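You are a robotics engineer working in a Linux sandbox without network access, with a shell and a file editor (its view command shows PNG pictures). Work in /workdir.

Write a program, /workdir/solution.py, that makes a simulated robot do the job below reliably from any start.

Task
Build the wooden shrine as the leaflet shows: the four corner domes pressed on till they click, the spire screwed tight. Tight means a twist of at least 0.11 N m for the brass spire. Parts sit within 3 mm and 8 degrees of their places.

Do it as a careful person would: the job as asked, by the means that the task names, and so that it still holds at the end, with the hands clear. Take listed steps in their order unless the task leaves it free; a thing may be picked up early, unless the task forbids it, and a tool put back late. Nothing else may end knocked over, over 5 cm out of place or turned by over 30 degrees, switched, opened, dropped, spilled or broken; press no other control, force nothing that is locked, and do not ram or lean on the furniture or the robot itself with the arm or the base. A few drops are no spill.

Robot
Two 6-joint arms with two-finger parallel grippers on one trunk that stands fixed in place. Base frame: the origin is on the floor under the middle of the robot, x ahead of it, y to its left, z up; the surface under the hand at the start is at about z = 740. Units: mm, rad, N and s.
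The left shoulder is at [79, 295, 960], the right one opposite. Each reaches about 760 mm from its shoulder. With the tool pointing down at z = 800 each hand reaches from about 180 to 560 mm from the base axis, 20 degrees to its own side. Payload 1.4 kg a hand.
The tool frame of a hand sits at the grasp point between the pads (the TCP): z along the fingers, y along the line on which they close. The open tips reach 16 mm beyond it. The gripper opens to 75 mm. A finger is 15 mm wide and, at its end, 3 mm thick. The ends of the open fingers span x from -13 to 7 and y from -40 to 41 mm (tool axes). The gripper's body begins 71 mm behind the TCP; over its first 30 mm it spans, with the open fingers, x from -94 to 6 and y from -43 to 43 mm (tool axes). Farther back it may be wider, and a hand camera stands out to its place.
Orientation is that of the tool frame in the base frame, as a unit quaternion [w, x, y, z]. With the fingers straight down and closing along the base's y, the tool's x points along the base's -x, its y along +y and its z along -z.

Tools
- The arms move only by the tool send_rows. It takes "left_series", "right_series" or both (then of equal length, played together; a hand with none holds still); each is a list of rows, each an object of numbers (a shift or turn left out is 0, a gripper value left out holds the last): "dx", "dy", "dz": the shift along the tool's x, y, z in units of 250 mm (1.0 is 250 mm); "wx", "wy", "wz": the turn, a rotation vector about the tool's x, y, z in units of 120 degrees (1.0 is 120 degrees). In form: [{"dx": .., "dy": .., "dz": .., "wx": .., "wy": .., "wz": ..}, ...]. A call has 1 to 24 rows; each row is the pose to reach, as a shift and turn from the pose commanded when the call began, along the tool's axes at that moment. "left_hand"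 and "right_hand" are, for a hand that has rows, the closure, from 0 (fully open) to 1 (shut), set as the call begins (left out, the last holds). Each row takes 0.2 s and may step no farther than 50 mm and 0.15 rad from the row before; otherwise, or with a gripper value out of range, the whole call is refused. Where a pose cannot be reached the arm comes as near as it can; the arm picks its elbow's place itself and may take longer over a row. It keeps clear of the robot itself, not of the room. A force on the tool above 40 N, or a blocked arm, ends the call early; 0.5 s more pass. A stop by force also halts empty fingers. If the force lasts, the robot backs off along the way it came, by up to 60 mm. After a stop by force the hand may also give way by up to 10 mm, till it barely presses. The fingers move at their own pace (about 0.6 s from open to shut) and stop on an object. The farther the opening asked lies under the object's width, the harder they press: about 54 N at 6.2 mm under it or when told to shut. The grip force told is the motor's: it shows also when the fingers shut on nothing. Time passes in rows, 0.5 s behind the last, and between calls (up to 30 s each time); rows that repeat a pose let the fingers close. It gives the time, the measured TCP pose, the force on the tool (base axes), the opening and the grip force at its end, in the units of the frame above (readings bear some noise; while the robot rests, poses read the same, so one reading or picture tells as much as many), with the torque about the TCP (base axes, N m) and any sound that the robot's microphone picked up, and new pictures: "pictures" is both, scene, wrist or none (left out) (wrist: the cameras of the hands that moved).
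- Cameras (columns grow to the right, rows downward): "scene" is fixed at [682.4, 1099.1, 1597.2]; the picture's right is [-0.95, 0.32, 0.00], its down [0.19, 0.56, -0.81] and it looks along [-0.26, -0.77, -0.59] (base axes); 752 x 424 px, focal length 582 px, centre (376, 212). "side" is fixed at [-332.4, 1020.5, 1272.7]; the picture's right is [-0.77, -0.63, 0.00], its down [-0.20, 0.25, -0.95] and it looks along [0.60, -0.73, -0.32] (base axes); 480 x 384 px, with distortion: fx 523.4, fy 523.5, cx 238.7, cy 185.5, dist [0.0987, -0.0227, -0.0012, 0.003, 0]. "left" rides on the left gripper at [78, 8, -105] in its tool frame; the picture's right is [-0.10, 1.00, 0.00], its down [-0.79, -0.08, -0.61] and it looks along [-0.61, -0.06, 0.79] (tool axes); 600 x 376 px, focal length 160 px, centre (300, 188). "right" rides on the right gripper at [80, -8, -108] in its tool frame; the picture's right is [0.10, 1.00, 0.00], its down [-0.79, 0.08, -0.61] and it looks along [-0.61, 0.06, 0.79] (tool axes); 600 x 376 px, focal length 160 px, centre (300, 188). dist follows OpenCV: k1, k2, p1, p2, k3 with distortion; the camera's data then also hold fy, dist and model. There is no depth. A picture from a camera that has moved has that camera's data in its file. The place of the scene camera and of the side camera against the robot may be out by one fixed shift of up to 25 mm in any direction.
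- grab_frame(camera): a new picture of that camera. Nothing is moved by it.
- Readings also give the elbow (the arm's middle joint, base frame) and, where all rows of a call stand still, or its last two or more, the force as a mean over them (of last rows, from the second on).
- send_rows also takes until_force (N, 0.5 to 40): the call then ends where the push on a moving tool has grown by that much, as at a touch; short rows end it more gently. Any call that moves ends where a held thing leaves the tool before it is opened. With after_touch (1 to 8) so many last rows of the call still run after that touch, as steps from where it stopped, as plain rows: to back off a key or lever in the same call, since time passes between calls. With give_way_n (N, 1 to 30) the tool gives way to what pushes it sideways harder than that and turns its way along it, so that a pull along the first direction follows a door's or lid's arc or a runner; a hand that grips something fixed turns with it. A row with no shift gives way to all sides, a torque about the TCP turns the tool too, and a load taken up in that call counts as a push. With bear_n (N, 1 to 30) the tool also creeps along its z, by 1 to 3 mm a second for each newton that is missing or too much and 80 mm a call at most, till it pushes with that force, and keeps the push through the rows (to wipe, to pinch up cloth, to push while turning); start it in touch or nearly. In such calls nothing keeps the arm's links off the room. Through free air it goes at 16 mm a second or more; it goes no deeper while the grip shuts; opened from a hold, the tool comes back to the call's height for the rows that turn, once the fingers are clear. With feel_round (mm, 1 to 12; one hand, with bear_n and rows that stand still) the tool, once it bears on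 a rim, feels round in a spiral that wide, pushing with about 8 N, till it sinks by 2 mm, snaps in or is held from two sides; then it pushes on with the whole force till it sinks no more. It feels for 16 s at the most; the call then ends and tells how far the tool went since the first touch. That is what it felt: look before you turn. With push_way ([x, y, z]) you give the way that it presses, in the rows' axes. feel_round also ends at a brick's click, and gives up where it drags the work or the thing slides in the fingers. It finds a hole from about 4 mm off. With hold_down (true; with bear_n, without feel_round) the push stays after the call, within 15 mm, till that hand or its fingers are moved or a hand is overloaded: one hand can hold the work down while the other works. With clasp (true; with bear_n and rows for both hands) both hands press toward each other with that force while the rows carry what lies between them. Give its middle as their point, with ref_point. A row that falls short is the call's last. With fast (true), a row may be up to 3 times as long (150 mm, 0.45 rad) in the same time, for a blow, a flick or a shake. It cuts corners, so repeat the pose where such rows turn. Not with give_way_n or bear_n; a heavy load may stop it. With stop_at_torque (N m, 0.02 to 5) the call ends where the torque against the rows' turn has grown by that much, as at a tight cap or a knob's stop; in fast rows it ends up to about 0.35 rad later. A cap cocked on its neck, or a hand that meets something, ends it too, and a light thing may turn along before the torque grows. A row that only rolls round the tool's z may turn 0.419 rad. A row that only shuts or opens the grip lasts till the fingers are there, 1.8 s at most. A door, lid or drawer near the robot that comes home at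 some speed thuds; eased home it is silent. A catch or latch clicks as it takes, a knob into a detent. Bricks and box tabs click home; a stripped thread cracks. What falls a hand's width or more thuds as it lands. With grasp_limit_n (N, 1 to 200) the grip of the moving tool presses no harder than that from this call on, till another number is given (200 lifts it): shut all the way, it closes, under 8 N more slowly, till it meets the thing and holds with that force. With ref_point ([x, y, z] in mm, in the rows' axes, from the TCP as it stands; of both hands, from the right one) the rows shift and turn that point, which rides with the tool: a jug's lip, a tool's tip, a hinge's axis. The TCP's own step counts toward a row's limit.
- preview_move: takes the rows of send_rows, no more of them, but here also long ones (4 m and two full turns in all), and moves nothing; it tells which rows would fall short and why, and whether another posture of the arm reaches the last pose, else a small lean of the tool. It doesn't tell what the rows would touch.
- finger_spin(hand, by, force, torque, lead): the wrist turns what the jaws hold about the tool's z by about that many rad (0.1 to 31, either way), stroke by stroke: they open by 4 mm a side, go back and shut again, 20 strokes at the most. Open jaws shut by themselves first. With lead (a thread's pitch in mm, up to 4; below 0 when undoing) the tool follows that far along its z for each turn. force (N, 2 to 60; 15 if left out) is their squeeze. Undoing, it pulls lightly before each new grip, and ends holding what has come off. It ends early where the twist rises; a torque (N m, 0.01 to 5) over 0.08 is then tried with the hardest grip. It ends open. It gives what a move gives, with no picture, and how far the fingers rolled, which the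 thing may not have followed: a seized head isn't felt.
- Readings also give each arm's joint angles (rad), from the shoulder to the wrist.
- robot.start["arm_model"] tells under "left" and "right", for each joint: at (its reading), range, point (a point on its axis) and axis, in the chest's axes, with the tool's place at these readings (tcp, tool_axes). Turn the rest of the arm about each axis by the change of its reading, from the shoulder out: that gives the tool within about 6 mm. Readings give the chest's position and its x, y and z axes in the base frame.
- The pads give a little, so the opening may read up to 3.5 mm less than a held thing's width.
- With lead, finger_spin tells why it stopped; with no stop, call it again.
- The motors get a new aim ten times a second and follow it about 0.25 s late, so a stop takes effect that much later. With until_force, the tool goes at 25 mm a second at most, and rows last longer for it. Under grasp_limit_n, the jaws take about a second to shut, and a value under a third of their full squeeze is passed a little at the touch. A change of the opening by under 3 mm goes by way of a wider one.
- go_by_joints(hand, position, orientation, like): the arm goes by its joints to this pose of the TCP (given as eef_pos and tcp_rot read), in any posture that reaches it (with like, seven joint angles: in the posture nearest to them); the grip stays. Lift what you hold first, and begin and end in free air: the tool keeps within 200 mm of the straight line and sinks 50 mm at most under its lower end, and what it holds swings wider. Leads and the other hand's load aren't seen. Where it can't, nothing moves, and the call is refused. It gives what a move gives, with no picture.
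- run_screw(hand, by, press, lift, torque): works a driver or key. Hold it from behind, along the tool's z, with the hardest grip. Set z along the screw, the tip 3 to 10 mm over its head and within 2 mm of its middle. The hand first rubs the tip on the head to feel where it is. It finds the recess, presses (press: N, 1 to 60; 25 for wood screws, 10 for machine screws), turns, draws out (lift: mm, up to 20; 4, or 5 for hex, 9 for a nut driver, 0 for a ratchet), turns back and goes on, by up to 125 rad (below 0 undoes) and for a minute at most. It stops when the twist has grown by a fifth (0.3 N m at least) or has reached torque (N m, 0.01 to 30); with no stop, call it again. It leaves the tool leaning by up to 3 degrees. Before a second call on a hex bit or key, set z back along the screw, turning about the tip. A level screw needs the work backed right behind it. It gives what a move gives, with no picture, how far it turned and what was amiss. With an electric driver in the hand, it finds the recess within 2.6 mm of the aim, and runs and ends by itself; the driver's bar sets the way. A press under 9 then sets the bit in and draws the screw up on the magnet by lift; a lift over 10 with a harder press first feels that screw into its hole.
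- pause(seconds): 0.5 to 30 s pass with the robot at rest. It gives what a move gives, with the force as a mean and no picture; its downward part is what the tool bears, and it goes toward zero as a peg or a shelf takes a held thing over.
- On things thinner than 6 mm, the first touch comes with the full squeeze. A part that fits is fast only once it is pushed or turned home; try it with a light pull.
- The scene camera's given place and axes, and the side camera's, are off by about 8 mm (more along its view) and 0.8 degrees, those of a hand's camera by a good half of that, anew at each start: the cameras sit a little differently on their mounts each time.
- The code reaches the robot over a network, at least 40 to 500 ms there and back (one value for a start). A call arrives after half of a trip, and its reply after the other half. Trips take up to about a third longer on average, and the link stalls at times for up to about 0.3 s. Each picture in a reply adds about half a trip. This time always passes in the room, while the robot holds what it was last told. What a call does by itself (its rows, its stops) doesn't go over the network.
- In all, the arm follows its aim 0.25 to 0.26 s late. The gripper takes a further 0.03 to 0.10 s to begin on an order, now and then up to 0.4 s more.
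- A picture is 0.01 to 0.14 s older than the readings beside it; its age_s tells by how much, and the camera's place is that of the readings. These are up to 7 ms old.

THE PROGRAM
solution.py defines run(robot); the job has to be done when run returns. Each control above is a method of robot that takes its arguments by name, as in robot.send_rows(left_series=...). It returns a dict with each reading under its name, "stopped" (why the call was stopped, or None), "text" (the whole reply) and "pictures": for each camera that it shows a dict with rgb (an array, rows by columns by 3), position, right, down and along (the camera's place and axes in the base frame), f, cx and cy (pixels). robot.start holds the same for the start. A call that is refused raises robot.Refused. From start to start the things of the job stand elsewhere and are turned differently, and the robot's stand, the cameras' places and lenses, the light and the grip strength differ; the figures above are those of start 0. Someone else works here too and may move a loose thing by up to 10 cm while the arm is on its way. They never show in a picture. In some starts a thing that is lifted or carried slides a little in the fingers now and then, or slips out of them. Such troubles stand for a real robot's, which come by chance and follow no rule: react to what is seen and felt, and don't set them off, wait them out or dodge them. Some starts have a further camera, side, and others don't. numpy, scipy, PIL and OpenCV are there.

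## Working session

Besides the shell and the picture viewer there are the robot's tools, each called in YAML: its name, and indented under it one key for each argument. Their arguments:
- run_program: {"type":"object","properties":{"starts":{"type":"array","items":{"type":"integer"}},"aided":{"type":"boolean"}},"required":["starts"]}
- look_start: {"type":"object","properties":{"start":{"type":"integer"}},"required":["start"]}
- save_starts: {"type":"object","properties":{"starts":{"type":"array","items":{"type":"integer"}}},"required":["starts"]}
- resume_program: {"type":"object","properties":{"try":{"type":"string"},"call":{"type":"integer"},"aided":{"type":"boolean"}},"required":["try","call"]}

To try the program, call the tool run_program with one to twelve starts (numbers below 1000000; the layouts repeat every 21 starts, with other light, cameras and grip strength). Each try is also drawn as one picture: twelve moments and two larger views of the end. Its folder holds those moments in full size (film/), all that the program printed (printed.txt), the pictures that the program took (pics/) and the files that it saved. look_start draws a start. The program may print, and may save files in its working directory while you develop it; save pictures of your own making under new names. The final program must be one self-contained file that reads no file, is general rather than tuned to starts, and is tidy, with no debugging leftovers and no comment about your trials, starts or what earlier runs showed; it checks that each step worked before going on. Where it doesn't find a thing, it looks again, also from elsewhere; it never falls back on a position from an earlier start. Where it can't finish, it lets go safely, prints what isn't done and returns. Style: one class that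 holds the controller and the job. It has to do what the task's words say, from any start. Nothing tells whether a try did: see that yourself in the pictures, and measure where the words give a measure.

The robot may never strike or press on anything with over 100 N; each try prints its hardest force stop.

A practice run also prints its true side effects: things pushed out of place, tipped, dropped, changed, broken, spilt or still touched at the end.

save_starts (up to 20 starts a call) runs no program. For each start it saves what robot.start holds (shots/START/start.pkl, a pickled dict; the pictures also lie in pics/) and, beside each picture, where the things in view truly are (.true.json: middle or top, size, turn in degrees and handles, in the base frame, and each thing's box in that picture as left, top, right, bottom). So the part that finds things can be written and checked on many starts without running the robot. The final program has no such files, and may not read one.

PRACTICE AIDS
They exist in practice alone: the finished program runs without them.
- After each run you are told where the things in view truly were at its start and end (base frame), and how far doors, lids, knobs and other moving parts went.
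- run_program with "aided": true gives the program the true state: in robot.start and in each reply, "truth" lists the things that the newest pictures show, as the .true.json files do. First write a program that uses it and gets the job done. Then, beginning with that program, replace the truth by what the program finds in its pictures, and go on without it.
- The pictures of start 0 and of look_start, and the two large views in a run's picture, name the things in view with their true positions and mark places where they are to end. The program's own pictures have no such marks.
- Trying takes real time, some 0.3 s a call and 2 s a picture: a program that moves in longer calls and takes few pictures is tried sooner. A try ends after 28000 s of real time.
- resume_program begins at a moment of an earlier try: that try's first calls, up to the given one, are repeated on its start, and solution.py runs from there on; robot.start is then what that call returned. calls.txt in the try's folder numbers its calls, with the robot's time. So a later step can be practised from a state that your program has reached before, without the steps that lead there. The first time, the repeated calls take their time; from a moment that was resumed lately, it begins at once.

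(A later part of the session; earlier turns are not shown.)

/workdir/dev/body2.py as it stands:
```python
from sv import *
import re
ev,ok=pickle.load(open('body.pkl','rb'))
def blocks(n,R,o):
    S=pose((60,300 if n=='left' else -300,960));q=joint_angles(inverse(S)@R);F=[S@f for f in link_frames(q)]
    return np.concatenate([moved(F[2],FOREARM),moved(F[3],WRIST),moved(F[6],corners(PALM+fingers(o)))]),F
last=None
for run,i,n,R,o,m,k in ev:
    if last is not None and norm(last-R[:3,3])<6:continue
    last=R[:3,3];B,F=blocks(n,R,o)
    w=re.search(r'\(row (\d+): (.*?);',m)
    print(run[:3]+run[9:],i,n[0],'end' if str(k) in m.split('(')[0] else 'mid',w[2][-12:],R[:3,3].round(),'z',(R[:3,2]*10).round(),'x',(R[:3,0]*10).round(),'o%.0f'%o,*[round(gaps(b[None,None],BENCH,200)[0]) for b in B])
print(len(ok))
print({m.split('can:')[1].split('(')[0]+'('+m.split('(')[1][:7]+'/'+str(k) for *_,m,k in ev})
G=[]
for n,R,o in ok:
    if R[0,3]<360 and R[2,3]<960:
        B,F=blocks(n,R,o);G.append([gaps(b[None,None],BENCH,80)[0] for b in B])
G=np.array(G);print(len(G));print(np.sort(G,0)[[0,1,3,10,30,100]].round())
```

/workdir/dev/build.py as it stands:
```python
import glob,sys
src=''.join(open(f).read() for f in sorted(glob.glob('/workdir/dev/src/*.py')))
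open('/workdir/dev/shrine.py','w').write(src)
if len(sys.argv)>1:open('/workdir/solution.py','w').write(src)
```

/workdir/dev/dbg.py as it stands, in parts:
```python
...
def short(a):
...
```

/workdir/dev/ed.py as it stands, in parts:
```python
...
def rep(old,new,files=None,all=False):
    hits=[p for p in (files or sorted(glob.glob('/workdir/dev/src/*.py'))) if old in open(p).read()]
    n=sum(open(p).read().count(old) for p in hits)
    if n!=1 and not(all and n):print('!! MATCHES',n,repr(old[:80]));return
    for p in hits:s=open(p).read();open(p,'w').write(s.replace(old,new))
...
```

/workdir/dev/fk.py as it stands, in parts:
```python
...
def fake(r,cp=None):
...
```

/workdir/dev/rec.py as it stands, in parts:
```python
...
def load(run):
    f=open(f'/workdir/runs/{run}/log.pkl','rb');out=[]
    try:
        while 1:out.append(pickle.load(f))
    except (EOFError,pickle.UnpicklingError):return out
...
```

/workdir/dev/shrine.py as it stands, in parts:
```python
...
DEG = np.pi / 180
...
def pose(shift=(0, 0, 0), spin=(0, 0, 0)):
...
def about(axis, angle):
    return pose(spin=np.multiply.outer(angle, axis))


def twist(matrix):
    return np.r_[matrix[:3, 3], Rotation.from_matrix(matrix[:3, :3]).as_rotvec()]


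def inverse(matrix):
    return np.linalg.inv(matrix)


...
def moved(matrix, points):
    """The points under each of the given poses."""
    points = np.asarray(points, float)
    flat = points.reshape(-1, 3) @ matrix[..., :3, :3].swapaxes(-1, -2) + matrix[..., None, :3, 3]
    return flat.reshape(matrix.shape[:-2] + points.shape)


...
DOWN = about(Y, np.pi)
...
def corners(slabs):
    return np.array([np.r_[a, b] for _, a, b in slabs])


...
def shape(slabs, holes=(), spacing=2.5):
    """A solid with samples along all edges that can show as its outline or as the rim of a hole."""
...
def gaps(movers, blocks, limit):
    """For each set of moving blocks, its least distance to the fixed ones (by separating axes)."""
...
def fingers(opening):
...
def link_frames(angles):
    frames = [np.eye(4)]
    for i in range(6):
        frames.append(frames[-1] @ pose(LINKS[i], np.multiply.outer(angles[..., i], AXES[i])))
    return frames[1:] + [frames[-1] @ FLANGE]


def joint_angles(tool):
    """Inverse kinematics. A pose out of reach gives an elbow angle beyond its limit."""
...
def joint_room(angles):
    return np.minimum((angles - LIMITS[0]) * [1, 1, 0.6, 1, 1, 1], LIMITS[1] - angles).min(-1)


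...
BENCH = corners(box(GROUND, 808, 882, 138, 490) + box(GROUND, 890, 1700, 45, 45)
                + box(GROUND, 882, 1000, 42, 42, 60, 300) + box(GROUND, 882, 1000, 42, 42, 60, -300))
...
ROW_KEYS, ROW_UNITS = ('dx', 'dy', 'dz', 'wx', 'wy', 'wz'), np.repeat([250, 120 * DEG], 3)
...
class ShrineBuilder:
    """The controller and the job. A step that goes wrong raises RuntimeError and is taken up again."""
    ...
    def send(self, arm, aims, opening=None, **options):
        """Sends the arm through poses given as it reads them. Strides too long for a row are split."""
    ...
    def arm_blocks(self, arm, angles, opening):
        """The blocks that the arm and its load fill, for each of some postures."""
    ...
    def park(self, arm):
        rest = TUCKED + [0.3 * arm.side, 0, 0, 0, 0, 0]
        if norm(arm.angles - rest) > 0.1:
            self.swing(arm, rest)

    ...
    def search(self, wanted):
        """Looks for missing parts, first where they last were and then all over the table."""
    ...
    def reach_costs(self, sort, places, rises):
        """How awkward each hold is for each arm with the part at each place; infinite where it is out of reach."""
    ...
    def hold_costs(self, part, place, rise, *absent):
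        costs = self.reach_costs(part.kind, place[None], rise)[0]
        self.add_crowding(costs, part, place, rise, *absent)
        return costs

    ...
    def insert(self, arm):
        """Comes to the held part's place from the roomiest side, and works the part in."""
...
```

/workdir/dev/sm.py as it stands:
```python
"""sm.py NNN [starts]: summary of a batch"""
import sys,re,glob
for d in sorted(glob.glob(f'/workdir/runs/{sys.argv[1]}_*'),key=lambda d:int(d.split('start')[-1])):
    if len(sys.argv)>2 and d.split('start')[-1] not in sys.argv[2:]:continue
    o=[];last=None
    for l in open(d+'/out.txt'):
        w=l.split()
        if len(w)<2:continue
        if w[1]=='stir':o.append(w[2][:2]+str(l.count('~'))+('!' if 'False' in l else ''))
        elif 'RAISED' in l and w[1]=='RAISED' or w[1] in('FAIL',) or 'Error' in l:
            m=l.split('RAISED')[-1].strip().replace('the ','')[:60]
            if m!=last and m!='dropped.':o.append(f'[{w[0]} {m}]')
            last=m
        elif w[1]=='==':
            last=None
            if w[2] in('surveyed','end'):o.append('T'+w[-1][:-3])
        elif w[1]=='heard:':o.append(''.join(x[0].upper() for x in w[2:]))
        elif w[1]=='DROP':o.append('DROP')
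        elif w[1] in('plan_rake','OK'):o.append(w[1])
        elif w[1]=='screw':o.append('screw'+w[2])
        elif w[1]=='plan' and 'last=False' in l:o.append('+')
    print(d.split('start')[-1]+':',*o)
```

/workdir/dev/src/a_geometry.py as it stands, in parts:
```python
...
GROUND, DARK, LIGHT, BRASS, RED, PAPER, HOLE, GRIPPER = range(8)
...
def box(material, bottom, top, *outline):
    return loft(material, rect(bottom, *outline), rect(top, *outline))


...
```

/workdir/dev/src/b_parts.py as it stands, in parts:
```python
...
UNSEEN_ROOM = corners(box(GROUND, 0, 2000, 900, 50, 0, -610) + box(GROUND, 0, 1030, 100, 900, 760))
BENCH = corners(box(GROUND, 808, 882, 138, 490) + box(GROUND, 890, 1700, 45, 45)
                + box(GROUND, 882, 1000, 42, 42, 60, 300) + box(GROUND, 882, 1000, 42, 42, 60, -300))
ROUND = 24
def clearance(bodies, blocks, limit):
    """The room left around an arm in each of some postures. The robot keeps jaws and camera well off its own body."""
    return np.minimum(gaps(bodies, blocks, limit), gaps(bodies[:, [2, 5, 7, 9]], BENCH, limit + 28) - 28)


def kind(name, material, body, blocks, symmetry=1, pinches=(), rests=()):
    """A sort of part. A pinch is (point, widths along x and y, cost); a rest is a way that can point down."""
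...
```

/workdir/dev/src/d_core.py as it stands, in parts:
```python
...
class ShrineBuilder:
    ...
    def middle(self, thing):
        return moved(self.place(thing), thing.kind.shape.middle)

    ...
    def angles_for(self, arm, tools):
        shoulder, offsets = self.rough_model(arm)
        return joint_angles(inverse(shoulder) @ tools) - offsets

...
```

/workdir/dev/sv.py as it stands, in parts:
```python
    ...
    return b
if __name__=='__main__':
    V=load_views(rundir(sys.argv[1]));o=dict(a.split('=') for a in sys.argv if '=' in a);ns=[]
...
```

```bash
cd /workdir/dev; cat /tmp/a.txt | cut -c1-260; cat body.py | head -30; cat body3.py | head -30; python3 body2.py | cut -c1-200 | tail -40
```

```text
from sv import *
import re
ev=[];ok=[]
for run in sorted(glob.glob('/workdir/runs/0[23]*')):
    if not os.path.exists(run+'/log.pkl') or int(run.split('/')[-1][:3])<26:continue
    L=load(run.split('/')[-1])
    for i,(a,r) in enumerate(L):
        for n in('left','right'):
            if n+'_series' in a:
                R=pose(r[n+'_eef_pos'],Rotation.from_quat(np.roll(r[n+'_tcp_rot'],-1)).as_rotvec())
                m=[l for l in r['text'].splitlines() if 'out of reach' in l]
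                if m:ev.append((run.split('/')[-1],i,n,R,r[n+'_opening'],m[0],len(a[n+'_series'])))
                else:ok.append((n,R,r[n+'_opening']))
pickle.dump((ev,ok),open('body.pkl','wb'))
from sv import *
ev,ok=pickle.load(open('body.pkl','rb'))
def f(n,R):
    c=moved(R,(85,0,-115));s=np.array([60,300 if n=='left' else -300,0])
    return np.r_[c,norm((c-s)[:2])]
last=None;o=[]
for run,i,n,R,op,m,k in ev:
    if 'body' in m and not(last is not None and norm(last-R[:3,3])<6):o.append(str(f(n,R).round().astype(int)))
    last=R[:3,3]
print(*o)
A=np.array([f(n,R) for n,R,_ in ok]);A=A[A[:,3]<125]
for z in range(840,1160,30):
    B=A[(A[:,2]>=z)&(A[:,2]<z+30)]
    if len(B):print(z,len(B),np.sort(B[:,3])[:8].round())
02722 69 r mid robot's body [ 255. -334.  856.] z [  3.  -1. -10.] x [-10.   0.  -3.] o75 123 112 98 118 49 18 104 100 99 96
02844 345 l mid he other arm [ 259. -191. 1009.] z [ 5. -5. -7.] x [-5.  5. -7.] o4 53 89 124 122 115 91 162 159 145 128
02844 1155 l mid he other arm [ 240. -242.  973.] z [ 3. -6. -7.] x [-4.  6. -7.] o4 52 94 87 111 115 86 128 128 110 95
02849 96 l mid robot's body [238. 196. 864.] z [ 3. -2. -9.] x [-9.  4. -3.] o75 115 104 67 87 39 9 101 99 61 59
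02849 100 l mid robot's body [234. 237. 845.] z [  1.  -0. -10.] x [-10.   1.  -1.] o75 130 99 80 98 45 15 89 88 79 77
02850 155 l mid he other arm [ 427. -145.  930.] z [ 7. -3. -6.] x [-4.  6. -7.] o3 113 199 200 200 171 146 200 200 200 200
02850 263 l mid he other arm [ 252. -221.  979.] z [ 4. -5. -7.] x [-5.  6. -7.] o3 52 96 97 121 128 101 143 142 125 106
02851 1212 r end he shoulder) [ 331.  -76. 1017.] z [5. 8. 2.] x [  0.   2. -10.] o25 40 46 124 101 124 110 196 131 200 171
02859 107 l mid he other arm [ 289. -108.  984.] z [ 4. -6. -7.] x [-3.  7. -7.] o5 96 121 147 147 132 103 179 179 169 169
02860 104 l mid he other arm [ 247. -110.  980.] z [ 3. -6. -7.] x [-3.  6. -7.] o4 79 93 130 114 127 99 137 137 135 137
02860 311 l mid he other arm [ 352. -282.  844.] z [ 6. -5. -6.] x [-5.  3. -8.] o4 88 107 120 107 93 68 192 167 179 144
02860 331 l mid he other arm [ 391. -238.  955.] z [ 7. -5. -5.] x [-4.  3. -9.] o4 89 165 182 156 133 108 200 200 200 188
02860 335 l mid he other arm [ 390. -232.  952.] z [ 7. -5. -5.] x [-4.  3. -9.] o4 89 165 181 159 133 107 200 200 200 188
02860 337 l mid he other arm [ 385. -227.  952.] z [ 7. -5. -5.] x [-4.  3. -9.] o4 89 163 182 161 135 102 200 200 200 188
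03164 100 r mid robot's body [ 225. -345.  882.] z [  3.  -2. -10.] x [-10.  -2.  -2.] o75 120 95 69 91 20 -12 66 65 85 85
03169 93 r mid robot's body [ 234. -226.  848.] z [  2.   0. -10.] x [-9. -4. -2.] o75 127 101 66 86 44 11 62 57 100 98
03173 715 l mid robot's body [272. 372. 808.] z [ 3.  4. -9.] x [-5. -6. -5.] o47 77 80 65 83 47 19 88 64 138 126
03291 98 l mid robot's body [238. 199. 862.] z [ 3. -2. -9.] x [-9.  4. -3.] o75 112 101 68 87 37 7 99 96 63 60
03294 818 l mid robot's body [270. 369. 807.] z [ 3.  4. -9.] x [-5. -7. -5.] o47 75 78 63 81 46 18 86 61 136 124
03294 822 l mid robot's body [248. 353. 855.] z [ 2.  3. -9.] x [-9. -4. -4.] o60 116 107 78 101 51 18 76 73 111 106
03295 690 l end robot's body [254. 221. 768.] z [  1.   2. -10.] x [-10.  -1.  -1.] o38 140 101 97 115 36 5 101 96 111 108
03473 468 r mid robot's body [ 240. -233.  885.] z [  3.   1. -10.] x [-10.   0.  -3.] o75 129 106 91 108 31 1 93 93 89 89
03473 735 l mid robot's body [230. 299. 898.] z [  2.  -1. -10.] x [-9.  3. -2.] o75 142 108 82 102 28 -4 96 96 74 75
03473 737 l mid robot's body [226. 293. 924.] z [  2.  -0. -10.] x [-10.   1.  -2.] o75 162 113 94 112 33 1 93 93 84 84
03473 892 l mid robot's body [269. 372. 810.] z [ 3.  4. -8.] x [-5. -6. -5.] o47 74 77 62 81 44 16 86 61 135 123
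03485 512 r end robot's body [ 250. -291.  764.] z [  0.   2. -10.] x [-10.  -2.  -1.] o36 138 114 93 111 36 4 96 91 109 107
03485 518 r mid robot's body [ 237. -283.  885.] z [  2.  -1. -10.] x [-9.  3. -3.] o75 134 107 79 103 35 2 101 101 76 76
03485 522 r mid robot's body [ 231. -290.  910.] z [  2.  -1. -10.] x [-10.   1.  -2.] o75 153 113 94 112 34 2 96 96 84 84
03485 652 r end robot's body [308. 237. 825.] z [ 6.  3. -7.] x [-6. -2. -7.] o69 68 63 83 82 38 10 124 92 160 134
03490 91 r mid robot's body [ 236. -229.  847.] z [  2.   0. -10.] x [-9. -3. -2.] o75 125 100 70 90 42 12 67 62 99 97
03490 524 r end robot's body [208. -76. 819.] z [ -2.  -1. -10.] x [-5.  9. -0.] o0 145 91 42 64 53 39 64 72 57 51
40567
{' row 4 (row 4: /4', ' row 18 (row 18:/24', ' row 20 (row 20:/22', ' row 18 (row 18:/22', ' row 3 (row 3: /3', ' row 4 (row 4: /6', ' row 8 (row 8: /17', ' row 15 (row 15:/18', ' row 2 (row 2: /6', '
4539
[[20. 13. 32. 13. 23.  3. 32. 32. 32. 32.]
 [20. 13. 35. 13. 24.  3. 32. 32. 32. 33.]
 [24. 17. 37. 21. 28.  4. 35. 34. 33. 34.]
 [30. 28. 39. 29. 33.  5. 40. 36. 42. 36.]
 [43. 37. 42. 41. 37. 11. 46. 38. 47. 41.]
 [61. 49. 47. 58. 44. 17. 64. 44. 60. 55.]]
```

```bash
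cd /workdir/dev; cat /tmp/a.txt | cut -c1-260; cat ../solution.py; cat rec.py; cat > ../solution.py <<'E'
import sys;sys.path.insert(0,'/workdir/dev')
from shrine import *
import pickle
def run(robot):
    b=ShrineBuilder(robot);rng=np.random.default_rng(1);out=[]
    for arm in b.arms:
        b.unknown_height=0
    b.park(b.arms[1]);arm=b.arms[0]
    b.send(arm,[pose((400,250,1000))@DOWN])
    while len(out)<700:
        yaw=rng.uniform(-180,180)*DEG;lean=rng.uniform(-30,85)*DEG
        R=about(Z,yaw)@about(Y,-lean)@DOWN
        if rng.random()<.3:R=R@about(Z,rng.uniform(-1.5,1.5))
        y=rng.uniform(-50,480);z=rng.choice([rng.uniform(755,830),rng.uniform(830,960)],p=[.7,.3])
        xs=np.arange(460,100,-4.)
        T=pose(np.c_[xs,xs*0+y,xs*0+z])@R
        q=joint_angles(inverse(arm.shoulder)@T);ok=joint_room(q)>.03
        g=gaps(b.arm_blocks(arm,np.nan_to_num(q),arm.opening),BENCH,100)
        i=np.argmax(g<55)
        if i==0 or not ok[i:i+14].all():continue
        T=T[i:i+23][np.cumprod(ok[i:i+23])>0]
        first=pose((420,y,950))@R
        if joint_room(joint_angles(inverse(arm.shoulder)@first))<.03:continue
        T=np.array([first,*T])
        rows=[dict(zip(ROW_KEYS,(twist(inverse(arm.aim)@t)/ROW_UNITS).tolist())) for t in T]
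        try:r=robot.preview_move(left_series=rows)['text']
        except robot.Refused as e:r='REF '+str(e)
        out.append((T,r))
        if len(out)<4:print(r[:900])
    pickle.dump(out,open('prev.pkl','wb'))
E
```

```text
import sys; sys.path.insert(0,'/workdir/dev')
from dbg import go
def run(robot):go(robot,cap=380,total=3000,drops=0.22)
import pickle,cv2,numpy as np,time
class Recorder:
    def __init__(s,robot):
        s.r=robot;s.start=robot.start;s.Refused=robot.Refused;s.f=open('log.pkl','wb');s.n=0;s.put({},robot.start);s.last=robot.start
    def put(s,a,r):
        r=dict(r);r['pictures']={k:{**p,'rgb':cv2.imencode('.png',np.asarray(p['rgb']),[cv2.IMWRITE_PNG_COMPRESSION,1])[1]} for k,p in (r.get('pictures') or {}).items()}
        pickle.dump((a,r),s.f);s.f.flush()
    def send_rows(s,**a):
        if s.last['clock']>getattr(s,'limit',1e9):raise TimeoutError('out of time')
        s.last=r=s.r.send_rows(**a);s.n+=1;s.put(a,r);return r
    def grab_frame(s,**a):
        s.n+=1;r=s.r.grab_frame(**a);s.put(a,{**s.last,**r});return r
def load(run):
    f=open(f'/workdir/runs/{run}/log.pkl','rb');out=[]
    try:
        while 1:out.append(pickle.load(f))
    except (EOFError,pickle.UnpicklingError):return out
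def dec(r):
    r=dict(r);r['pictures']={k:{**p,'rgb':cv2.imdecode(p['rgb'],1)} for k,p in r['pictures'].items()};return r
class Replay:
    class Refused(Exception):pass
    def __init__(s,run):s.log=load(run);s.n=0;s.start=s.last=dec(s.log[0][1])
    def send_rows(s,**a):
        s.n+=1
        if s.n>=len(s.log):raise SystemExit('log ends')
        b,r=s.log[s.n]
        if set(a)!=set(b):raise SystemExit(f'diverged at {s.n} {set(a)} {set(b)}')
        s.last=dec(r);return s.last
    grab_frame=send_rows
def _gbj(s,**a):
    s.last=r=s.r.go_by_joints(**a);s.n+=1;s.put(a,r);return r
Recorder.go_by_joints=_gbj;Replay.go_by_joints=Replay.send_rows
```

run_program:
  starts: [7]
  aided: true

```text
start 7: the program ran to its end; ended at 63 s after 702 calls; force stops 0; side effects: none; picture: runs/035_start7/film.png
truly, at the start (base frame, mm): shrine plinth middle [429.0, -10.0, 766.0], turned -90.0 degrees; red shrine seat middle [318.0, -334.0, 762.0], turned 42.0 degrees; fretted back screen middle [445.0, -310.0, 808.0], turned -90.0 degrees; side railing middle [370.0, -201.0, 776.0], turned -90.0 degrees; small shrine lamp middle [210.0, -81.0, 758.0], turned -20.0 degrees; side railing middle [370.0, -309.0, 776.0], turned -90.0 degrees; small shrine lamp middle [287.0, 17.0, 767.0], turned 42.0 degrees; shrine pillar middle [525.0, -227.0, 827.0], turned -90.0 degrees; shrine pillar middle [525.0, -279.0, 827.0], turned -90.0 degrees; shrine pillar middle [525.0, -331.0, 827.0], turned -90.0 degrees; shrine pillar middle [525.0, -383.0, 827.0], turned -90.0 degrees; shrine roof middle [457.0, 236.0, 791.0], turned 83.0 degrees; large tower tier middle [450.0, 409.0, 756.0], turned -58.0 degrees; middle tower tier middle [622.0, 282.0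, 750.0], turned 78.0 degrees; small tower tier middle [307.0, 338.0, 759.0], turned 20.0 degrees; brass arch crest middle [445.0, -185.0, 772.0], turned -90.0 degrees
truly, at the end (base frame, mm): shrine plinth middle [429.0, -10.0, 766.0], turned -90.0 degrees; red shrine seat middle [318.0, -334.0, 762.0], turned 42.0 degrees; fretted back screen middle [445.0, -310.0, 808.0], turned -90.0 degrees; side railing middle [370.0, -201.0, 776.0], turned -90.0 degrees; small shrine lamp middle [210.0, -81.0, 758.0], turned -20.0 degrees; side railing middle [370.0, -309.0, 776.0], turned -90.0 degrees; small shrine lamp middle [287.0, 17.0, 767.0], turned 42.0 degrees; shrine pillar middle [525.0, -227.0, 827.0], turned -90.0 degrees; shrine pillar middle [525.0, -279.0, 827.0], turned -90.0 degrees; shrine pillar middle [525.0, -331.0, 827.0], turned -90.0 degrees; shrine pillar middle [525.0, -383.0, 827.0], turned -90.0 degrees; shrine roof middle [457.0, 236.0, 791.0], turned 83.0 degrees; large tower tier middle [450.0, 409.0, 756.0], turned -58.0 degrees; middle tower tier middle [622.0, 282.0, 750.0], turned 78.0 degrees; small tower tier middle [307.0, 338.0, 759.0], turned 20.0 degrees; brass arch crest middle [445.0, -185.0, 772.0], turned -90.0 degrees
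every row is in reach
every row is in reach
left hand would fall short: row 1, 13, 14, 15, 16, 17, 18, 19, 20, 21, 22, 23, 24 (row 1: joint 4 at its end (1 is at the shoulder); short by 87.0 mm and 1.344 rad; no clear posture reaches the last pose from here)
```

```bash
cd /workdir/dev; cat /tmp/a.txt | cut -c1-260; cat > pv.py <<'E'
from sv import *
import re,collections
D=pickle.load(open('/workdir/runs/035_start7/prev.pkl','rb'))
print(collections.Counter(re.sub(r'\d+','',(re.search(r'\(row \d+: (.*?);',r) or [0,r[:30]])[1]) for T,r in D))
S=pose((60,300,960))
def blocks(R,o=75):
    q=joint_angles(inverse(S)@R);F=[S@f for f in link_frames(q)]
    return np.concatenate([moved(F[2],FOREARM),moved(F[3],WRIST),moved(F[6],corners(PALM+fingers(o)))]),F
E=[];OK=[]
for T,r in D:
    m=re.search(r'\(row (\d+): (.*?);',r)
    if not m:OK+=list(T[1:])
    elif int(m[1])>2:
        k=int(m[1])-1;OK+=list(T[1:k])
        if 'body' in m[2]:E.append(T[k])
if __name__=='__main__':
  print(len(E),len(OK))
  for R in E[:45]:
    B,F=blocks(R);print(R[:3,3].round(),(R[:3,2]*10).round(),(R[:3,0]*10).round(),*[round(gaps(b[None,None],BENCH,200)[0]) for b in B])
E
python3 pv.py | cut -c1-200
```

```text
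Counter({"the arm would meet the robot's body": 476, 'every row is in reach': 213, 'joint  at its end ( is at the shoulder)': 11})
476 10688
[268. -17. 817.] [-0. -9. -5.] [ 8.  3. -5.] 52 54 29 50 118 178 108 75 58 16
[248. -47. 775.] [ 3. -7. -6.] [-5.  4. -7.] 41 37 42 42 26 8 129 114 53 29
[220. 297. 787.] [  2.   2. -10.] [-7. -7. -2.] 76 61 30 49 11 -20 32 14 100 94
[224. 395. 809.] [ 2.  3. -9.] [-5. -8. -4.] 67 58 30 47 24 -4 29 8 109 101
[284. 114. 785.] [ 5.  5. -6.] [-5. -5. -8.] 68 32 58 41 39 19 87 55 153 132
[308. 175. 798.] [ 5.  2. -8.] [-8. -3. -6.] 100 86 98 100 43 13 131 105 160 139
[220. 391. 768.] [ -0.  -3. -10.] [ -0. -10.   3.] 70 31 39 50 74 59 27 12 120 120
[204. 204. 858.] [-0. -5. -9.] [ 0.  9. -5.] 98 72 35 71 66 51 103 104 12 11
[208. 183. 802.] [ -1.  -2. -10.] [-5. -8.  2.] 110 65 37 58 52 38 22 13 99 102
[244. 177. 764.] [ -1.  -2. -10.] [ 3.  9. -2.] 82 56 42 58 101 109 129 118 41 16
[220. 381. 828.] [ -1.   2. -10.] [ 5. -9. -2.] 105 87 33 66 80 106 12 -8 93 73
[196. 197. 867.] [  1.  -0. -10.] [-8.  6. -1.] 137 111 55 87 30 0 72 72 23 23
[212. 243. 824.] [ -0.   1. -10.] [  0. -10.  -1.] 90 70 34 55 81 64 17 8 109 108
[220. 140. 762.] [ -0.   0. -10.] [-4.  9.  0.] 77 50 40 56 47 23 114 114 32 15
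[216. 235. 822.] [  0.   1. -10.] [ -2. -10.  -1.] 96 79 33 46 54 34 22 9 113 112
[300.  23. 787.] [ 4. -0. -9.] [-9.  1. -4.] 116 96 111 117 44 13 147 131 138 120
[216. 314. 909.] [ 4.  3. -9.] [-7. -5. -5.] 120 70 47 61 12 -2 52 42 96 96
[216. 350. 768.] [ -1.  -0. -10.] [-3.  9.  0.] 105 67 41 58 53 29 113 113 27 15
[236. 443. 772.] [ -2.   2. -10.] [ 7. -7. -2.] 90 47 16 40 102 144 29 -3 96 76
[220. 374. 822.] [  2.   1. -10.] [-9. -4. -2.] 93 74 46 65 26 -7 47 34 85 78
[184. 378. 940.] [ -0.   3. -10.] [-0. 10.  3.] 143 58 39 51 76 107 85 87 27 12
[224. 142. 777.] [ -0.  -1. -10.] [ 0. 10. -1.] 91 37 40 50 78 67 122 120 29 12
[236. 270. 886.] [  2.  -0. -10.] [-10.   1.  -2.] 143 116 87 105 38 7 94 94 85 85
[160. 324. 937.] [ 0. -4. -9.] [-7. -7.  3.] 161 91 36 61 53 41 20 24 65 81
[216.   8. 796.] [  1.  -1. -10.] [-6.  8. -2.] 100 51 34 52 19 -5 100 97 28 13
[284. 324. 928.] [ 8.  1. -6.] [-6. -0. -8.] 71 58 95 60 36 14 121 115 127 120
[268.  91. 769.] [  1.   1. -10.] [6. 8. 1.] 74 43 34 50 108 144 129 102 54 15
[236. 109. 790.] [ 3. -5. -8.] [-4.  7. -6.] 59 41 28 40 25 0 119 107 38 13
[312. 407. 786.] [ 7.  3. -7.] [-6. -2. -7.] 33 24 85 54 38 15 128 95 162 135
[208.  53. 779.] [ -0.  -0. -10.] [-6. -8.  1.] 90 55 36 56 22 0 24 14 95 95
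[240. 396. 789.] [  1.  -2. -10.] [ 4. -9.  2.] 85 34 19 33 81 99 30 -3 116 97
[224. 229. 797.] [ -0.   1. -10.] [  1. -10.  -1.] 91 56 38 50 80 72 28 11 120 118
[180. 429. 795.] [  0.  -0. -10.] [-4. -9.  0.] 106 48 -1 14 21 11 -12 -27 74 73
[224. 278. 788.] [ -0.   1. -10.] [-0. 10.  1.] 94 40 43 54 79 64 123 123 31 15
[228. 143. 772.] [ 1. -4. -9.] [-2.  9. -4.] 85 48 37 49 55 35 123 118 34 13
[300. 311. 773.] [ 4.  1. -9.] [-9. -3. -4.] 105 104 106 110 48 16 129 109 155 140
[252. 133. 773.] [ -1.  -2. -10.] [ 5.  8. -2.] 95 61 36 57 112 141 123 103 44 14
[212. 388. 826.] [  2.  -2. -10.] [-6.  8. -3.] 99 83 25 44 25 6 94 87 21 5
[216. 148. 811.] [-1. -6. -8.] [ 1.  8. -6.] 83 57 37 54 80 70 112 108 20 11
[244. 271. 771.] [  2.   2. -10.] [-5. -8. -3.] 89 68 51 65 43 15 52 32 130 123
[228. 370. 759.] [ 3. -3. -9.] [-6.  6. -4.] 68 23 25 32 -1 -32 105 90 42 14
[212. 277. 770.] [-1. -4. -9.] [-3. -9.  4.] 92 55 40 58 59 40 24 13 111 111
[212. 232. 828.] [  2.   2. -10.] [-5. -8. -3.] 93 75 25 46 28 9 20 5 96 90
[232. 249. 810.] [ 0. -3. -9.] [ 1. -9.  3.] 84 43 37 49 81 77 33 11 124 118
[304.  23. 825.] [ 8. -1. -6.] [-3. -9. -3.] 62 7 60 19 35 17 112 72 156 124
```

```bash
cd /workdir/dev; cat /tmp/a.txt | cut -c1-260; cat > pv2.py <<'E'
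from pv import *
BE=np.array([blocks(R)[0] for R in E])
def G(B,bench):return np.array([gaps(B[:,i:i+1],bench,100) for i in range(B.shape[1])]).T
g=G(BE,BENCH[:1])
for i in (0,1,2,3,4,5,7,9):
    k=np.nonzero(g.argmin(1)==i)[0]
    if len(k):print(i,len(k),np.percentile(g[k,i],[0,10,30,50,70,90,100]))
k=np.nonzero((g.argmin(1)==5)&(g[:,[7,9]].min(1)>25))[0]
c=BE[k,5]
o=np.argsort(c[:,:,2].mean(1))
for j in o[::2]:print(c[j].mean(0).round(),round(c[j][:,0].min()),round(c[j][:,2].min()),round(g[k[j],5]),end=' | ')
print()
k=np.nonzero((g.argmin(1)>6)&(g[:,5]>25))[0]
c=BE[k,g[k].argmin(1)]
for j in np.argsort(c[:,:,2].mean(1))[::3]:print(c[j].mean(0).round(),round(c[j][:,2].min()),round(g[k[j]].min()),end=' | ')
E
python3 pv2.py | cut -c1-3000
```

```text
Counter({"the arm would meet the robot's body": 476, 'every row is in reach': 213, 'joint  at its end ( is at the shoulder)': 11})
0 1 [9.3 9.3 9.3 9.3 9.3 9.3 9.3]
1 12 [-11.8  -9.4   4.3   5.5   9.1  14.8  20.8]
3 3 [-18.9 -15.9  -9.9  -3.9  -1.4   1.1   2.3]
5 196 [-31.8  -8.1   2.4   9.2  13.8  19.4  80.6]
7 105 [-32.7  -7.5   5.7  10.5  12.   14.1  33.1]
9 126 [-8.7  4.8 10.2 12.9 14.  16.2 20.2]
[160.  27. 772.] 130 748 17 | [184.  91. 785.] 151 757 23 | [180. 365. 786.] 149 762 23 | [176. 148. 791.] 143 767 15 | [183. -14. 795.] 152 771 20 | [165. 434. 797.] 133 773 2 | [174. 415. 800.] 148 776 15 | [183. 205. 800.] 153 768 15 | [187. 148. 801.] 155 777 20 | [178. 119. 803.] 153 777 20 | [176. 124. 809.] 150 785 12 | [184. 197. 810.] 152 787 14 | [177. 310. 813.] 153 781 15 | [174. 401. 817.] 141 793 3 | [172. 317. 818.] 140 794 2 | [175. 181. 819.] 145 795 7 | [180. 398. 820.] 151 797 13 | [178. 262. 823.] 152 791 14 | [179. 120. 825.] 152 801 14 | [172. 145. 827.] 139 804 1 | [177.  41. 829.] 146 802 8 | [180. 254.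 830.] 151 806 13 | [175. 119. 831.] 144 807 6 | [175. 355. 832.] 143 803 5 | [175. 437. 833.] 149 803 11 | [176. 328. 833.] 145 804 7 | [181. 257. 834.] 152 811 14 | [175.  69. 835.] 143 813 5 | [180. 189. 836.] 154 805 16 | [175.  31. 837.] 147 813 9 | [173.  64. 837.] 141 815 3 | [183. 163. 839.] 151 814 13 | [178.  99. 840.] 152 817 14 | [177. 369. 841.] 147 818 9 | [186. 413. 841.] 156 820 18 | [177.  82. 842.] 151 809 13 | [178. 412. 842.] 153 821 15 | [184. 325. 843.] 155 813 17 | [181. 277. 845.] 154 822 16 | [186. 257. 845.] 155 823 17 | [186. 396. 845.] 155 824 17 | [174. 212. 847.] 142 823 4 | [177. 216. 849.] 147 822 9 | [182. 290. 850.] 151 818 13 | [185.  34. 851.] 154 827 16 | [179. 185. 851.] 157 821 19 | [179. 396. 854.] 156 823 18 | [178. 134. 855.] 149 828 11 | [176. 156. 856.] 149 836 11 | [181.  68. 857.] 151 835 13 | [175. 130. 858.] 150 836 12 | [177. 140. 859.] 151 826 13 | [169. 234. 859.] 140 835 2 | [174.  87. 860.] 144 838 6 | [178.  -0. 861.] 149 838 11 | [175. 395. 862.] 146 838 8 | [176. 232. 863.] 149 836 11 | [166. 263. 864.] 144 845 6 | [173. 327. 865.] 145 847 7 | [165.  25. 866.] 134 843 -4 | [163.  15. 867.] 134 843 -4 | [161. 183. 867.] 131 845 -7 | [172. 214. 868.] 142 842 4 | [151. 279. 873.] 120 841 -16 | [122. 327. 915.] 95 895 13 | [134. 307. 919.] 103 895 13 | [141. 314. 928.] 116 905 23 | [124. 356. 935.] 92 911 29 | [125. 338. 942.] 103 924 42 | [147. 331. 949.] 121 925 43 | [140. 272. 967.] 110 943 61 | [131. 281. 983.] 109 963 81 | 
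[170. 391. 782.] 742 12 | [174. 260. 793.] 758 13 | [206. 399. 798.] 771 14 | [181. 334. 800.] 766 14 | [174. 272. 801.] 768 12 | [181.  64. 803.] 773 13 | [197. 420. 804.] 770 4 | [173. 350. 810.] 785 11 | [194. 287. 814.] 790 13 | [208.  95. 816.] 788 20 | [180. 309. 819.] 793 14 | [176. 392. 821.] 768 17 | [187. 160. 822.] 793 16 | [177. 116. 823.] 799 13 | [180. 433. 824.] 789 -13 | [178. 342. 825.] 804 14 | [182. 323. 827.] 807 12 | [194. 114. 828.] 793 17 | [172. 105. 830.] 807 12 | [180. 429. 832.] 801 -3 | [201. 207. 833.] 804 18 | [197. 342. 834.] 800 16 | [186. 380. 835.] 798 15 | [183. 114. 835.] 797 13 | [162. 453. 837.] 806 -15 | [180. 409. 837.] 815 5 | [210.  54. 839.] 814 18 | [184. 197. 842.] 817 13 | [191. 253. 844.] 815 13 | [198. 361. 845.] 816 15 | [173. 353. 846.] 796 11 | [203. 331. 847.] 819 19 | [174. -42. 850.] 801 14 | [175. 454. 851.] 802 13 | [185. 282. 853.] 822 13 | [173.  -8. 854.] 803 9 | [175. 483. 855.] 829 -4 | [192. 422. 856.] 832 0 | [177. 308. 858.] 831 13 | [169. 314. 859.] 820 10 | [167. 454. 861.] 823 8 | [205. 272. 861.] 838 16 | [171.  75. 863.] 818 12 | [174. 411. 866.] 840 13 | [185. 162. 866.] 822 14 | [179.  69. 868.] 840 2 | [157. 443. 868.] 832 -33 | [170. 385. 869.] 843 3 | [174. 332. 870.] 845 9 | [165. 426. 870.] 829 4 | [173. 116. 873.] 849 5 | [173.  36. 873.] 820 20 | [169. 298. 875.] 855 8 | [174. 281. 877.] 852 9 | [174. 143. 878.] 833 14 | [165. 424. 878.] 837 10 | [201. 286. 879.] 856 13 | [145. 460. 880.] 854 -22 | [203. 105. 881.] 858 16 | [163. 293. 882.] 857 8 | [160. 379. 885.] 858 1 | [161. 383. 886.] 858 -8 | [160. 211. 889.] 854 9 | [188. 448. 890.] 862 9 | [120. 356. 891.] 869 -13 | [178. 247. 895.] 843 10 | [170. 122. 897.] 851 6 | [212. 433. 904.] 878 33 | [165.  13. 907.] 874 4 | [198. 128. 920.] 892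 53 | [164. 375. 926.] 906 39 | [144. 314. 931.] 907 25 | [121. 257. 937.] 916 34 | 
```

```bash
cd /workdir/dev; cat /tmp/a.txt | cut -c1-260; cat > /tmp/q.py <<'E'
import sys;sys.path.insert(0,'/workdir/dev')
from fk import *
B2=corners(box(GROUND, 802, 874, 138, 460)+ box(GROUND, 874, 1000, 42, 42, 60, 300) + box(GROUND, 874, 1000, 42, 42, 60, -300))
for r in sys.argv[1:]:
  b=fake(r)
  for p in b.parts:
    if p.parent is None and p.local is not None and b.middle(p)[0]<260:
        o=[]
        for arm in b.arms:
            c=b.reach_costs(p.kind,p.local[None],20)[0][b.arms.index(arm)];h=np.nonzero(np.isfinite(c))[0]
            if not len(h):continue
            G=[]
            for lift, back in ((1.5, 0), (7, 0), (4, 25), (4, 50), (20, 0)):
                tools = pose(Z * lift) @ p.local @ p.kind.holds[h] @ pose(-Z * back)
                q=b.angles_for(arm,tools);e=arm.errors
                t=b.arm_blocks(arm,q,p.kind.widths[h]+12);arm.errors=e*0
                n=b.arm_blocks(arm,q,p.kind.widths[h]+12);arm.errors=e
                G.append([gaps(t[:,[2,5,7,9]],BENCH,80),gaps(n[:,[2,5,7,9]],B2,80)])
            G=np.min(G,0);i=G[1].argmax();o.append(f'{arm.name} true {G[0].max():.0f} nom {G[1].max():.0f} c{c[h[i]]:.1f} n>22:{(G[1]>22).sum()}')
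        print(r,short(p),b.middle(p).round(),*o)
E
python3 /tmp/q.py 032_start91 028_start49 022_start7 034_start85 034_start73 034_start87 034_start90 032_start95| cut -c1-200
```

```text
032_start91 lamp4 [209. -81. 758.] left true 80 nom 80 c5.0 n>22:47 right true 80 nom 80 c15.1 n>22:107
032_start91 dome11 [199. 242. 755.] left true 80 nom 80 c9.0 n>22:54 right true 64 nom 60 c5.3 n>22:3
032_start91 dome13 [ 250. -189.  765.] left true 80 nom 80 c3.5 n>22:47 right true 80 nom 80 c3.3 n>22:129
032_start91 spire18 [196.  58. 751.] left true 80 nom 80 c11.9 n>22:43 right true 80 nom 80 c11.3 n>22:30
028_start49 lamp4 [203. -81. 758.] left true 80 nom 80 c9.2 n>22:43 right true 80 nom 80 c2.8 n>22:97
028_start49 dome12 [193. 242. 755.] left true 80 nom 80 c7.4 n>22:54 right true 55 nom 55 c11.6 n>22:4
028_start49 dome14 [ 244. -189.  765.] left true 80 nom 80 c18.5 n>22:47 right true 80 nom 80 c3.7 n>22:126
028_start49 spire18 [190.  58. 751.] left true 80 nom 80 c14.0 n>22:44 right true 80 nom 80 c6.0 n>22:31
022_start7 lamp4 [204. -83. 758.] left true 80 nom 80 c4.9 n>22:47 right true 80 nom 80 c3.2 n>22:101
022_start7 dome11 [ 245. -190.  765.] left true 80 nom 80 c3.8 n>22:42 right true 80 nom 80 c3.3 n>22:127
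022_start7 dome13 [194. 241. 755.] left true 80 nom 80 c7.8 n>22:55 right true 39 nom 47 c11.1 n>22:2
034_start85 seat0 [ 257. -343.  753.] left true 60 nom 62 c2.5 n>22:1 right true 80 nom 80 c2.6 n>22:31
034_start85 dome12 [245. 181. 755.] left true 80 nom 80 c5.3 n>22:122 right true 80 nom 80 c11.1 n>22:44
034_start85 dome13 [244. 125. 755.] left true 80 nom 80 c9.8 n>22:109 right true 80 nom 80 c4.6 n>22:58
034_start85 dome14 [ 252. -286.  751.] left true 77 nom 80 c0.8 n>22:6 right true 80 nom 80 c13.4 n>22:133
034_start73 dome11 [198.  82. 755.] left true 80 nom 80 c13.7 n>22:43 right true 74 nom 77 c2.3 n>22:18
034_start73 dome12 [ 205. -100.  755.] left true 80 nom 80 c2.3 n>22:23 right true 80 nom 80 c9.4 n>22:56
034_start73 dome14 [242. 291. 764.] left true 80 nom 80 c16.3 n>22:133 right true 59 nom 58 c1.3 n>22:11
034_start73 spire18 [254. 112. 770.] left true 80 nom 80 c6.9 n>22:125 right true 80 nom 80 c17.6 n>22:74
034_start87 lamp4 [ 257. -240.  758.] left true 80 nom 80 c10.0 n>22:34 right true 80 nom 80 c1.9 n>22:269
034_start87 dome11 [250.  46. 755.] left true 80 nom 80 c3.1 n>22:102 right true 80 nom 80 c4.4 n>22:88
034_start90 lamp4 [ 215. -226.  759.] left true 71 nom 75 c10.5 n>22:42 right true 80 nom 80 c12.1 n>22:165
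034_start90 dome11 [213. -45. 751.] left true 80 nom 80 c1.1 n>22:20 right true 80 nom 80 c4.1 n>22:89
034_start90 dome14 [256. 154. 765.] left true 80 nom 80 c14.6 n>22:121 right true 80 nom 80 c13.3 n>22:56
032_start95 dome11 [ 256. -115.  750.] left true 80 nom 80 c5.5 n>22:34 right true 80 nom 80 c4.0 n>22:63
032_start95 spire18 [254. 225. 750.] left true 80 nom 80 c2.6 n>22:80 right true 80 nom 80 c1.6 n>22:12
```

```bash
cd /workdir/dev; cat /tmp/a.txt | cut -c1-260; cat > /tmp/q.py <<'E'
import sys;sys.path.insert(0,'/workdir/dev')
from fk import *
B2=corners(box(GROUND, 802, 874, 138, 460)+ box(GROUND, 874, 1000, 42, 42, 60, 300) + box(GROUND, 874, 1000, 42, 42, 60, -300))
new=shrine.clearance
for r in sys.argv[1:]:
  b=fake(r)
  for p in b.parts:
    if p.parent is None and p.local is not None and b.middle(p)[0]<260:
        o=[]
        shrine.clearance=new;cn=b.hold_costs(p,p.local,20).min()
        shrine.clearance=gaps;C=b.hold_costs(p,p.local,20);best=[]
        for arm,c in zip(b.arms,C):
            h=np.nonzero(np.isfinite(c))[0]
            if not len(h):continue
            G=[]
            for lift, back in ((1.5, 0), (7, 0), (4, 25), (4, 50), (20, 0)):
                tools = pose(Z * lift) @ p.local @ p.kind.holds[h] @ pose(-Z * back)
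                q=b.angles_for(arm,tools);e=arm.errors
                t=b.arm_blocks(arm,q,p.kind.widths[h]+12);arm.errors=e*0
                n=b.arm_blocks(arm,q,p.kind.widths[h]+12);arm.errors=e
                G.append([gaps(t[:,[2,5,7,9]],BENCH,80),gaps(n[:,[2,5,7,9]],B2,80)])
            G=np.min(G,0);best+=list(zip(c[h],*G))
        best=np.array(best)
        print(r[4:],short(p),b.middle(p).round(),f'new {cn:.1f}',*[f'{m}:{best[best[:,2]>m,0].min(initial=99):.1f}' for m in (0,15,20,24,28,32)],'max',best[:,1:].max(0))
E
python3 /tmp/q.py 032_start91 028_start49 022_start7 034_start85 034_start73 034_start87 034_start90 032_start95| cut -c1-200
```

```text
start91 lamp4 [209. -81. 758.] new 0.9 0:0.4 15:0.5 20:0.6 24:0.7 28:0.7 32:0.7 max [47. 53.]
start91 dome11 [199. 242. 755.] new inf 0:0.9 15:0.9 20:99.0 24:99.0 28:99.0 32:99.0 max [19.7 20. ]
start91 dome13 [ 250. -189.  765.] new 0.6 0:0.6 15:0.6 20:0.6 24:0.6 28:0.6 32:0.6 max [77.9 80. ]
start91 spire18 [196.  58. 751.] new inf 0:2.7 15:99.0 20:99.0 24:99.0 28:99.0 32:99.0 max [6.5 0.8]
start49 lamp4 [203. -81. 758.] new 1.1 0:0.5 15:0.5 20:0.7 24:0.7 28:0.7 32:0.7 max [44.5 50.2]
start49 dome12 [193. 242. 755.] new inf 0:0.9 15:7.3 20:99.0 24:99.0 28:99.0 32:99.0 max [13.3 16.1]
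start49 dome14 [ 244. -189.  765.] new 0.6 0:0.6 15:0.6 20:0.6 24:0.6 28:0.6 32:0.6 max [74.2 76.5]Traceback (most recent call last):
  File "/tmp/q.py", line 24, in <module>
    print(r[4:],short(p),b.middle(p).round(),f'new {cn:.1f}',*[f'{m}:{best[best[:,2]>m,0].min(initial=99):.1f}' for m in (0,15,20,24,28,32)],'max',best[:,1:].max(0))
                                                                           ~~~~^^^^^
IndexError: too many indices for array: array is 1-dimensional, but 2 were indexed
```

```bash
cd /workdir/dev; python3 sm.py 028 49 | cut -c1-700; sed -n '/^def gaps/,/^# The arm/p' src/a_geometry.py; cat > pv3.py <<'E'
from pv import *
from scipy.optimize import least_squares
E=np.array(E);BE=np.array([blocks(R)[0] for R in E])
def G(B,bench):return np.array([gaps(B[:,i:i+1],bench,100) for i in range(B.shape[1])]).T
g=G(BE,BENCH)
k=(np.delete(g,[4,5],1).min(1)>24)&(BE[:,5,:,1].max(1)<420)
T=E[k];print(len(T))
def cam(p):return moved(pose(p[:3])@about(Z,p[3]*DEG)@about(Y,p[4]*DEG),corners(box(GRIPPER,-p[7],p[7],p[5],p[6])))
def bench(p):return corners(box(GROUND,p[8],p[9],138,490)+box(GROUND,860,1000,p[10],p[10],60,300))
def f(p):return gaps(moved(T,cam(p)),bench(p),100)-11
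p0=np.array([85,8,-115,5,-37,12,21,21,805,870,42.])
for a in(-37,53):
  p0[4]=a;r=least_squares(f,p0,loss='soft_l1',diff_step=1e-3,x_scale=1);print(r.x,np.percentile(f(r.x),[0,5,25,50,75,95,100]))
j=(g[:,[7,9]].min(1)<g[:,:7].min(1)-5)
J=BE[j][:,[7,9]]
def f(p):return gaps(J,corners(box(GROUND,p[0],p[1],138,p[2])+box(GROUND,860,1000,p[3],p[3],60,300)),100)-p[4]
r=least_squares(f,[805,870,440,42,12.],loss='soft_l1',diff_step=1e-3);print(r.x,np.percentile(f(r.x),[0,5,25,50,75,95,100]))
E
python3 pv3.py | cut -c1-300
```

```text
49: T305 T305 se0 ba0 ra0 ra0 la1 la0 pi0 pi1 pi0 pi0 ro0 S do0 S do0 do1 S S do1 la0 mi0 sm0 + sp1 PPP P screw19.66 cr0 S S S S PPPP sp0 [1083 spire cannot be lined up.] sp0 TTTT [1136 spire has not stayed in its place.] [1174 spire is out of reach.] + [1221 spire is not where it was.] [1286 1286 FAIL out of time] T2154
def gaps(movers, blocks, limit):
    """For each set of moving blocks, its least distance to the fixed ones (by separating axes)."""
    result = np.full(len(movers), float(limit))
    low, high = movers.min(2)[:, :, None], movers.max(2)[:, :, None]
    near = ((low < blocks.max(1) + limit) & (high > blocks.min(1) - limit)).all(-1)
    case, mover, block = np.nonzero(near)
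    first, second = np.triu_indices(12, 1)
    for start in range(0, len(case), 1000):
        chunk = slice(start, start + 1000)
        a, b = movers[case[chunk], mover[chunk]], blocks[block[chunk]]
        runs = np.concatenate([c[:, [1, 3, 4, 5, 6, 7]] - c[:, [0, 0, 0, 1, 2, 3]] for c in (a, b)], 1)
        axes = unit(np.cross(runs[:, first], runs[:, second]) + 1e-6).swapaxes(1, 2)
        a, b = a @ axes, b @ axes
        np.minimum.at(result, case[chunk], np.maximum(a.min(1) - b.max(1), b.min(1) - a.max(1)).max(1))
    return result


# The arm as built. Poses are taken from its shoulder, angles in the order of its six joints.
Counter({"the arm would meet the robot's body": 476, 'every row is in reach': 213, 'joint  at its end ( is at the shoulder)': 11})
124
[  93.8   10.6 -130.2   10.5  -40.6   13.1   17.3    7.1  797.3  852.4   33.6] [-12.   -3.9  -1.3   0.1   1.2   3.4  10. ]
[  93.3   10.5 -130.4   10.4   50.1    7.2   17.3   13.5  797.   852.5   33.6] [-12.   -4.1  -1.3   0.1   1.3   3.4  10.1]
[674.6 863.7 424.6  31.3  13.9] [-19.1  -5.9  -1.5  -0.1   1.7   7.6  19.1]
```

```bash
cd /workdir/dev; cat > /tmp/e.py <<'E'
import sys;sys.path.insert(0,'/workdir/dev')
from ed import *
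rep('''    """The room left around an arm in each of some postures. The robot keeps jaws and camera well off its own body."""
    return np.minimum(gaps(bodies, blocks, limit), gaps(bodies[:, [2, 5, 7, 9]], BENCH, limit + 28) - 28)''',
'''    """The room left around an arm in each of some postures. Near the robot's own body, which it shuns, room counts less."""
    return np.minimum(gaps(bodies, blocks, limit), gaps(bodies[:, [2, 5, 7, 9]], BENCH, 70).clip(0) ** 2 / 120)''')
rep('''BENCH = corners(box(GROUND, 808, 882, 138, 490) + box(GROUND, 890, 1700, 45, 45)
                + box(GROUND, 882, 1000, 42, 42, 60, 300) + box(GROUND, 882, 1000, 42, 42, 60, -300))''',
'''BENCH = corners(box(GROUND, 802, 876, 138, 470) + box(GROUND, 876, 1700, 45, 45)
                + box(GROUND, 876, 1000, 42, 42, 60, 300) + box(GROUND, 876, 1000, 42, 42, 60, -300))''')
E
python3 /tmp/e.py; python3 build.py; (timeout 560 python3 -u fk.py 034_start85 034_start87 034_start90 034_start73 034_start74 034_start96 > /tmp/a.txt 2>&1 &) ; timeout 560 python3 -u fk.py 032_start91 028_start49 032_start95 032_start94 > /tmp/b.txt 2>&1; sleep 20; cat /tmp/a.txt /tmp/b.txt | cut -c1-260
```

```text
034_start85 37s clock 701 R0 pil:22+ pil:11 the dome is out of reach. dom:54+ lar:13+ e is built.
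034_start87 54s clock 728 R40 pli:6 [0. 0.]-12 lar:13+ mid:12+ spi:12+ e is built.
034_start90 43s clock 747 R0 dom:43+ lar:14+ RAKE mid:14+ e is built.
034_start73 29s clock 339 R0 pil:25+ lam:20+ the lamp is nowhere to be seen. pil:11 the lamp is nowhere to be seen.  the lamp is not fitted; the roof is not fitted; the dome is not fitted; the dome is not fitted; the dome is not fitted; the dome is not fitted;
034_start74 45s clock 749 R40 pli:6 [0. 0.]-12 roo:12+ dom:20+ RAKE lar:11 spi:18+ e is built.
034_start96 116s clock 712 R0 the dome is out of reach. dom:31+ lar:14+ spi:15 e is built.
032_start91 124s clock 588 R0 the spire is out of reach.  the spire is not fitted.
028_start49 149s clock 601 R0 dom:12 the spire is out of reach.  the spire is not fitted.
032_start95 42s clock 755 R40 pli:6 [0. 0.]-12 roo:12+ dom:19+ RAKE spi:18+ e is built.
032_start94 33s clock 725 R0 pil:25+ lam:20+ pil:11 dom:12 RAKE sma:13 e is built.
```

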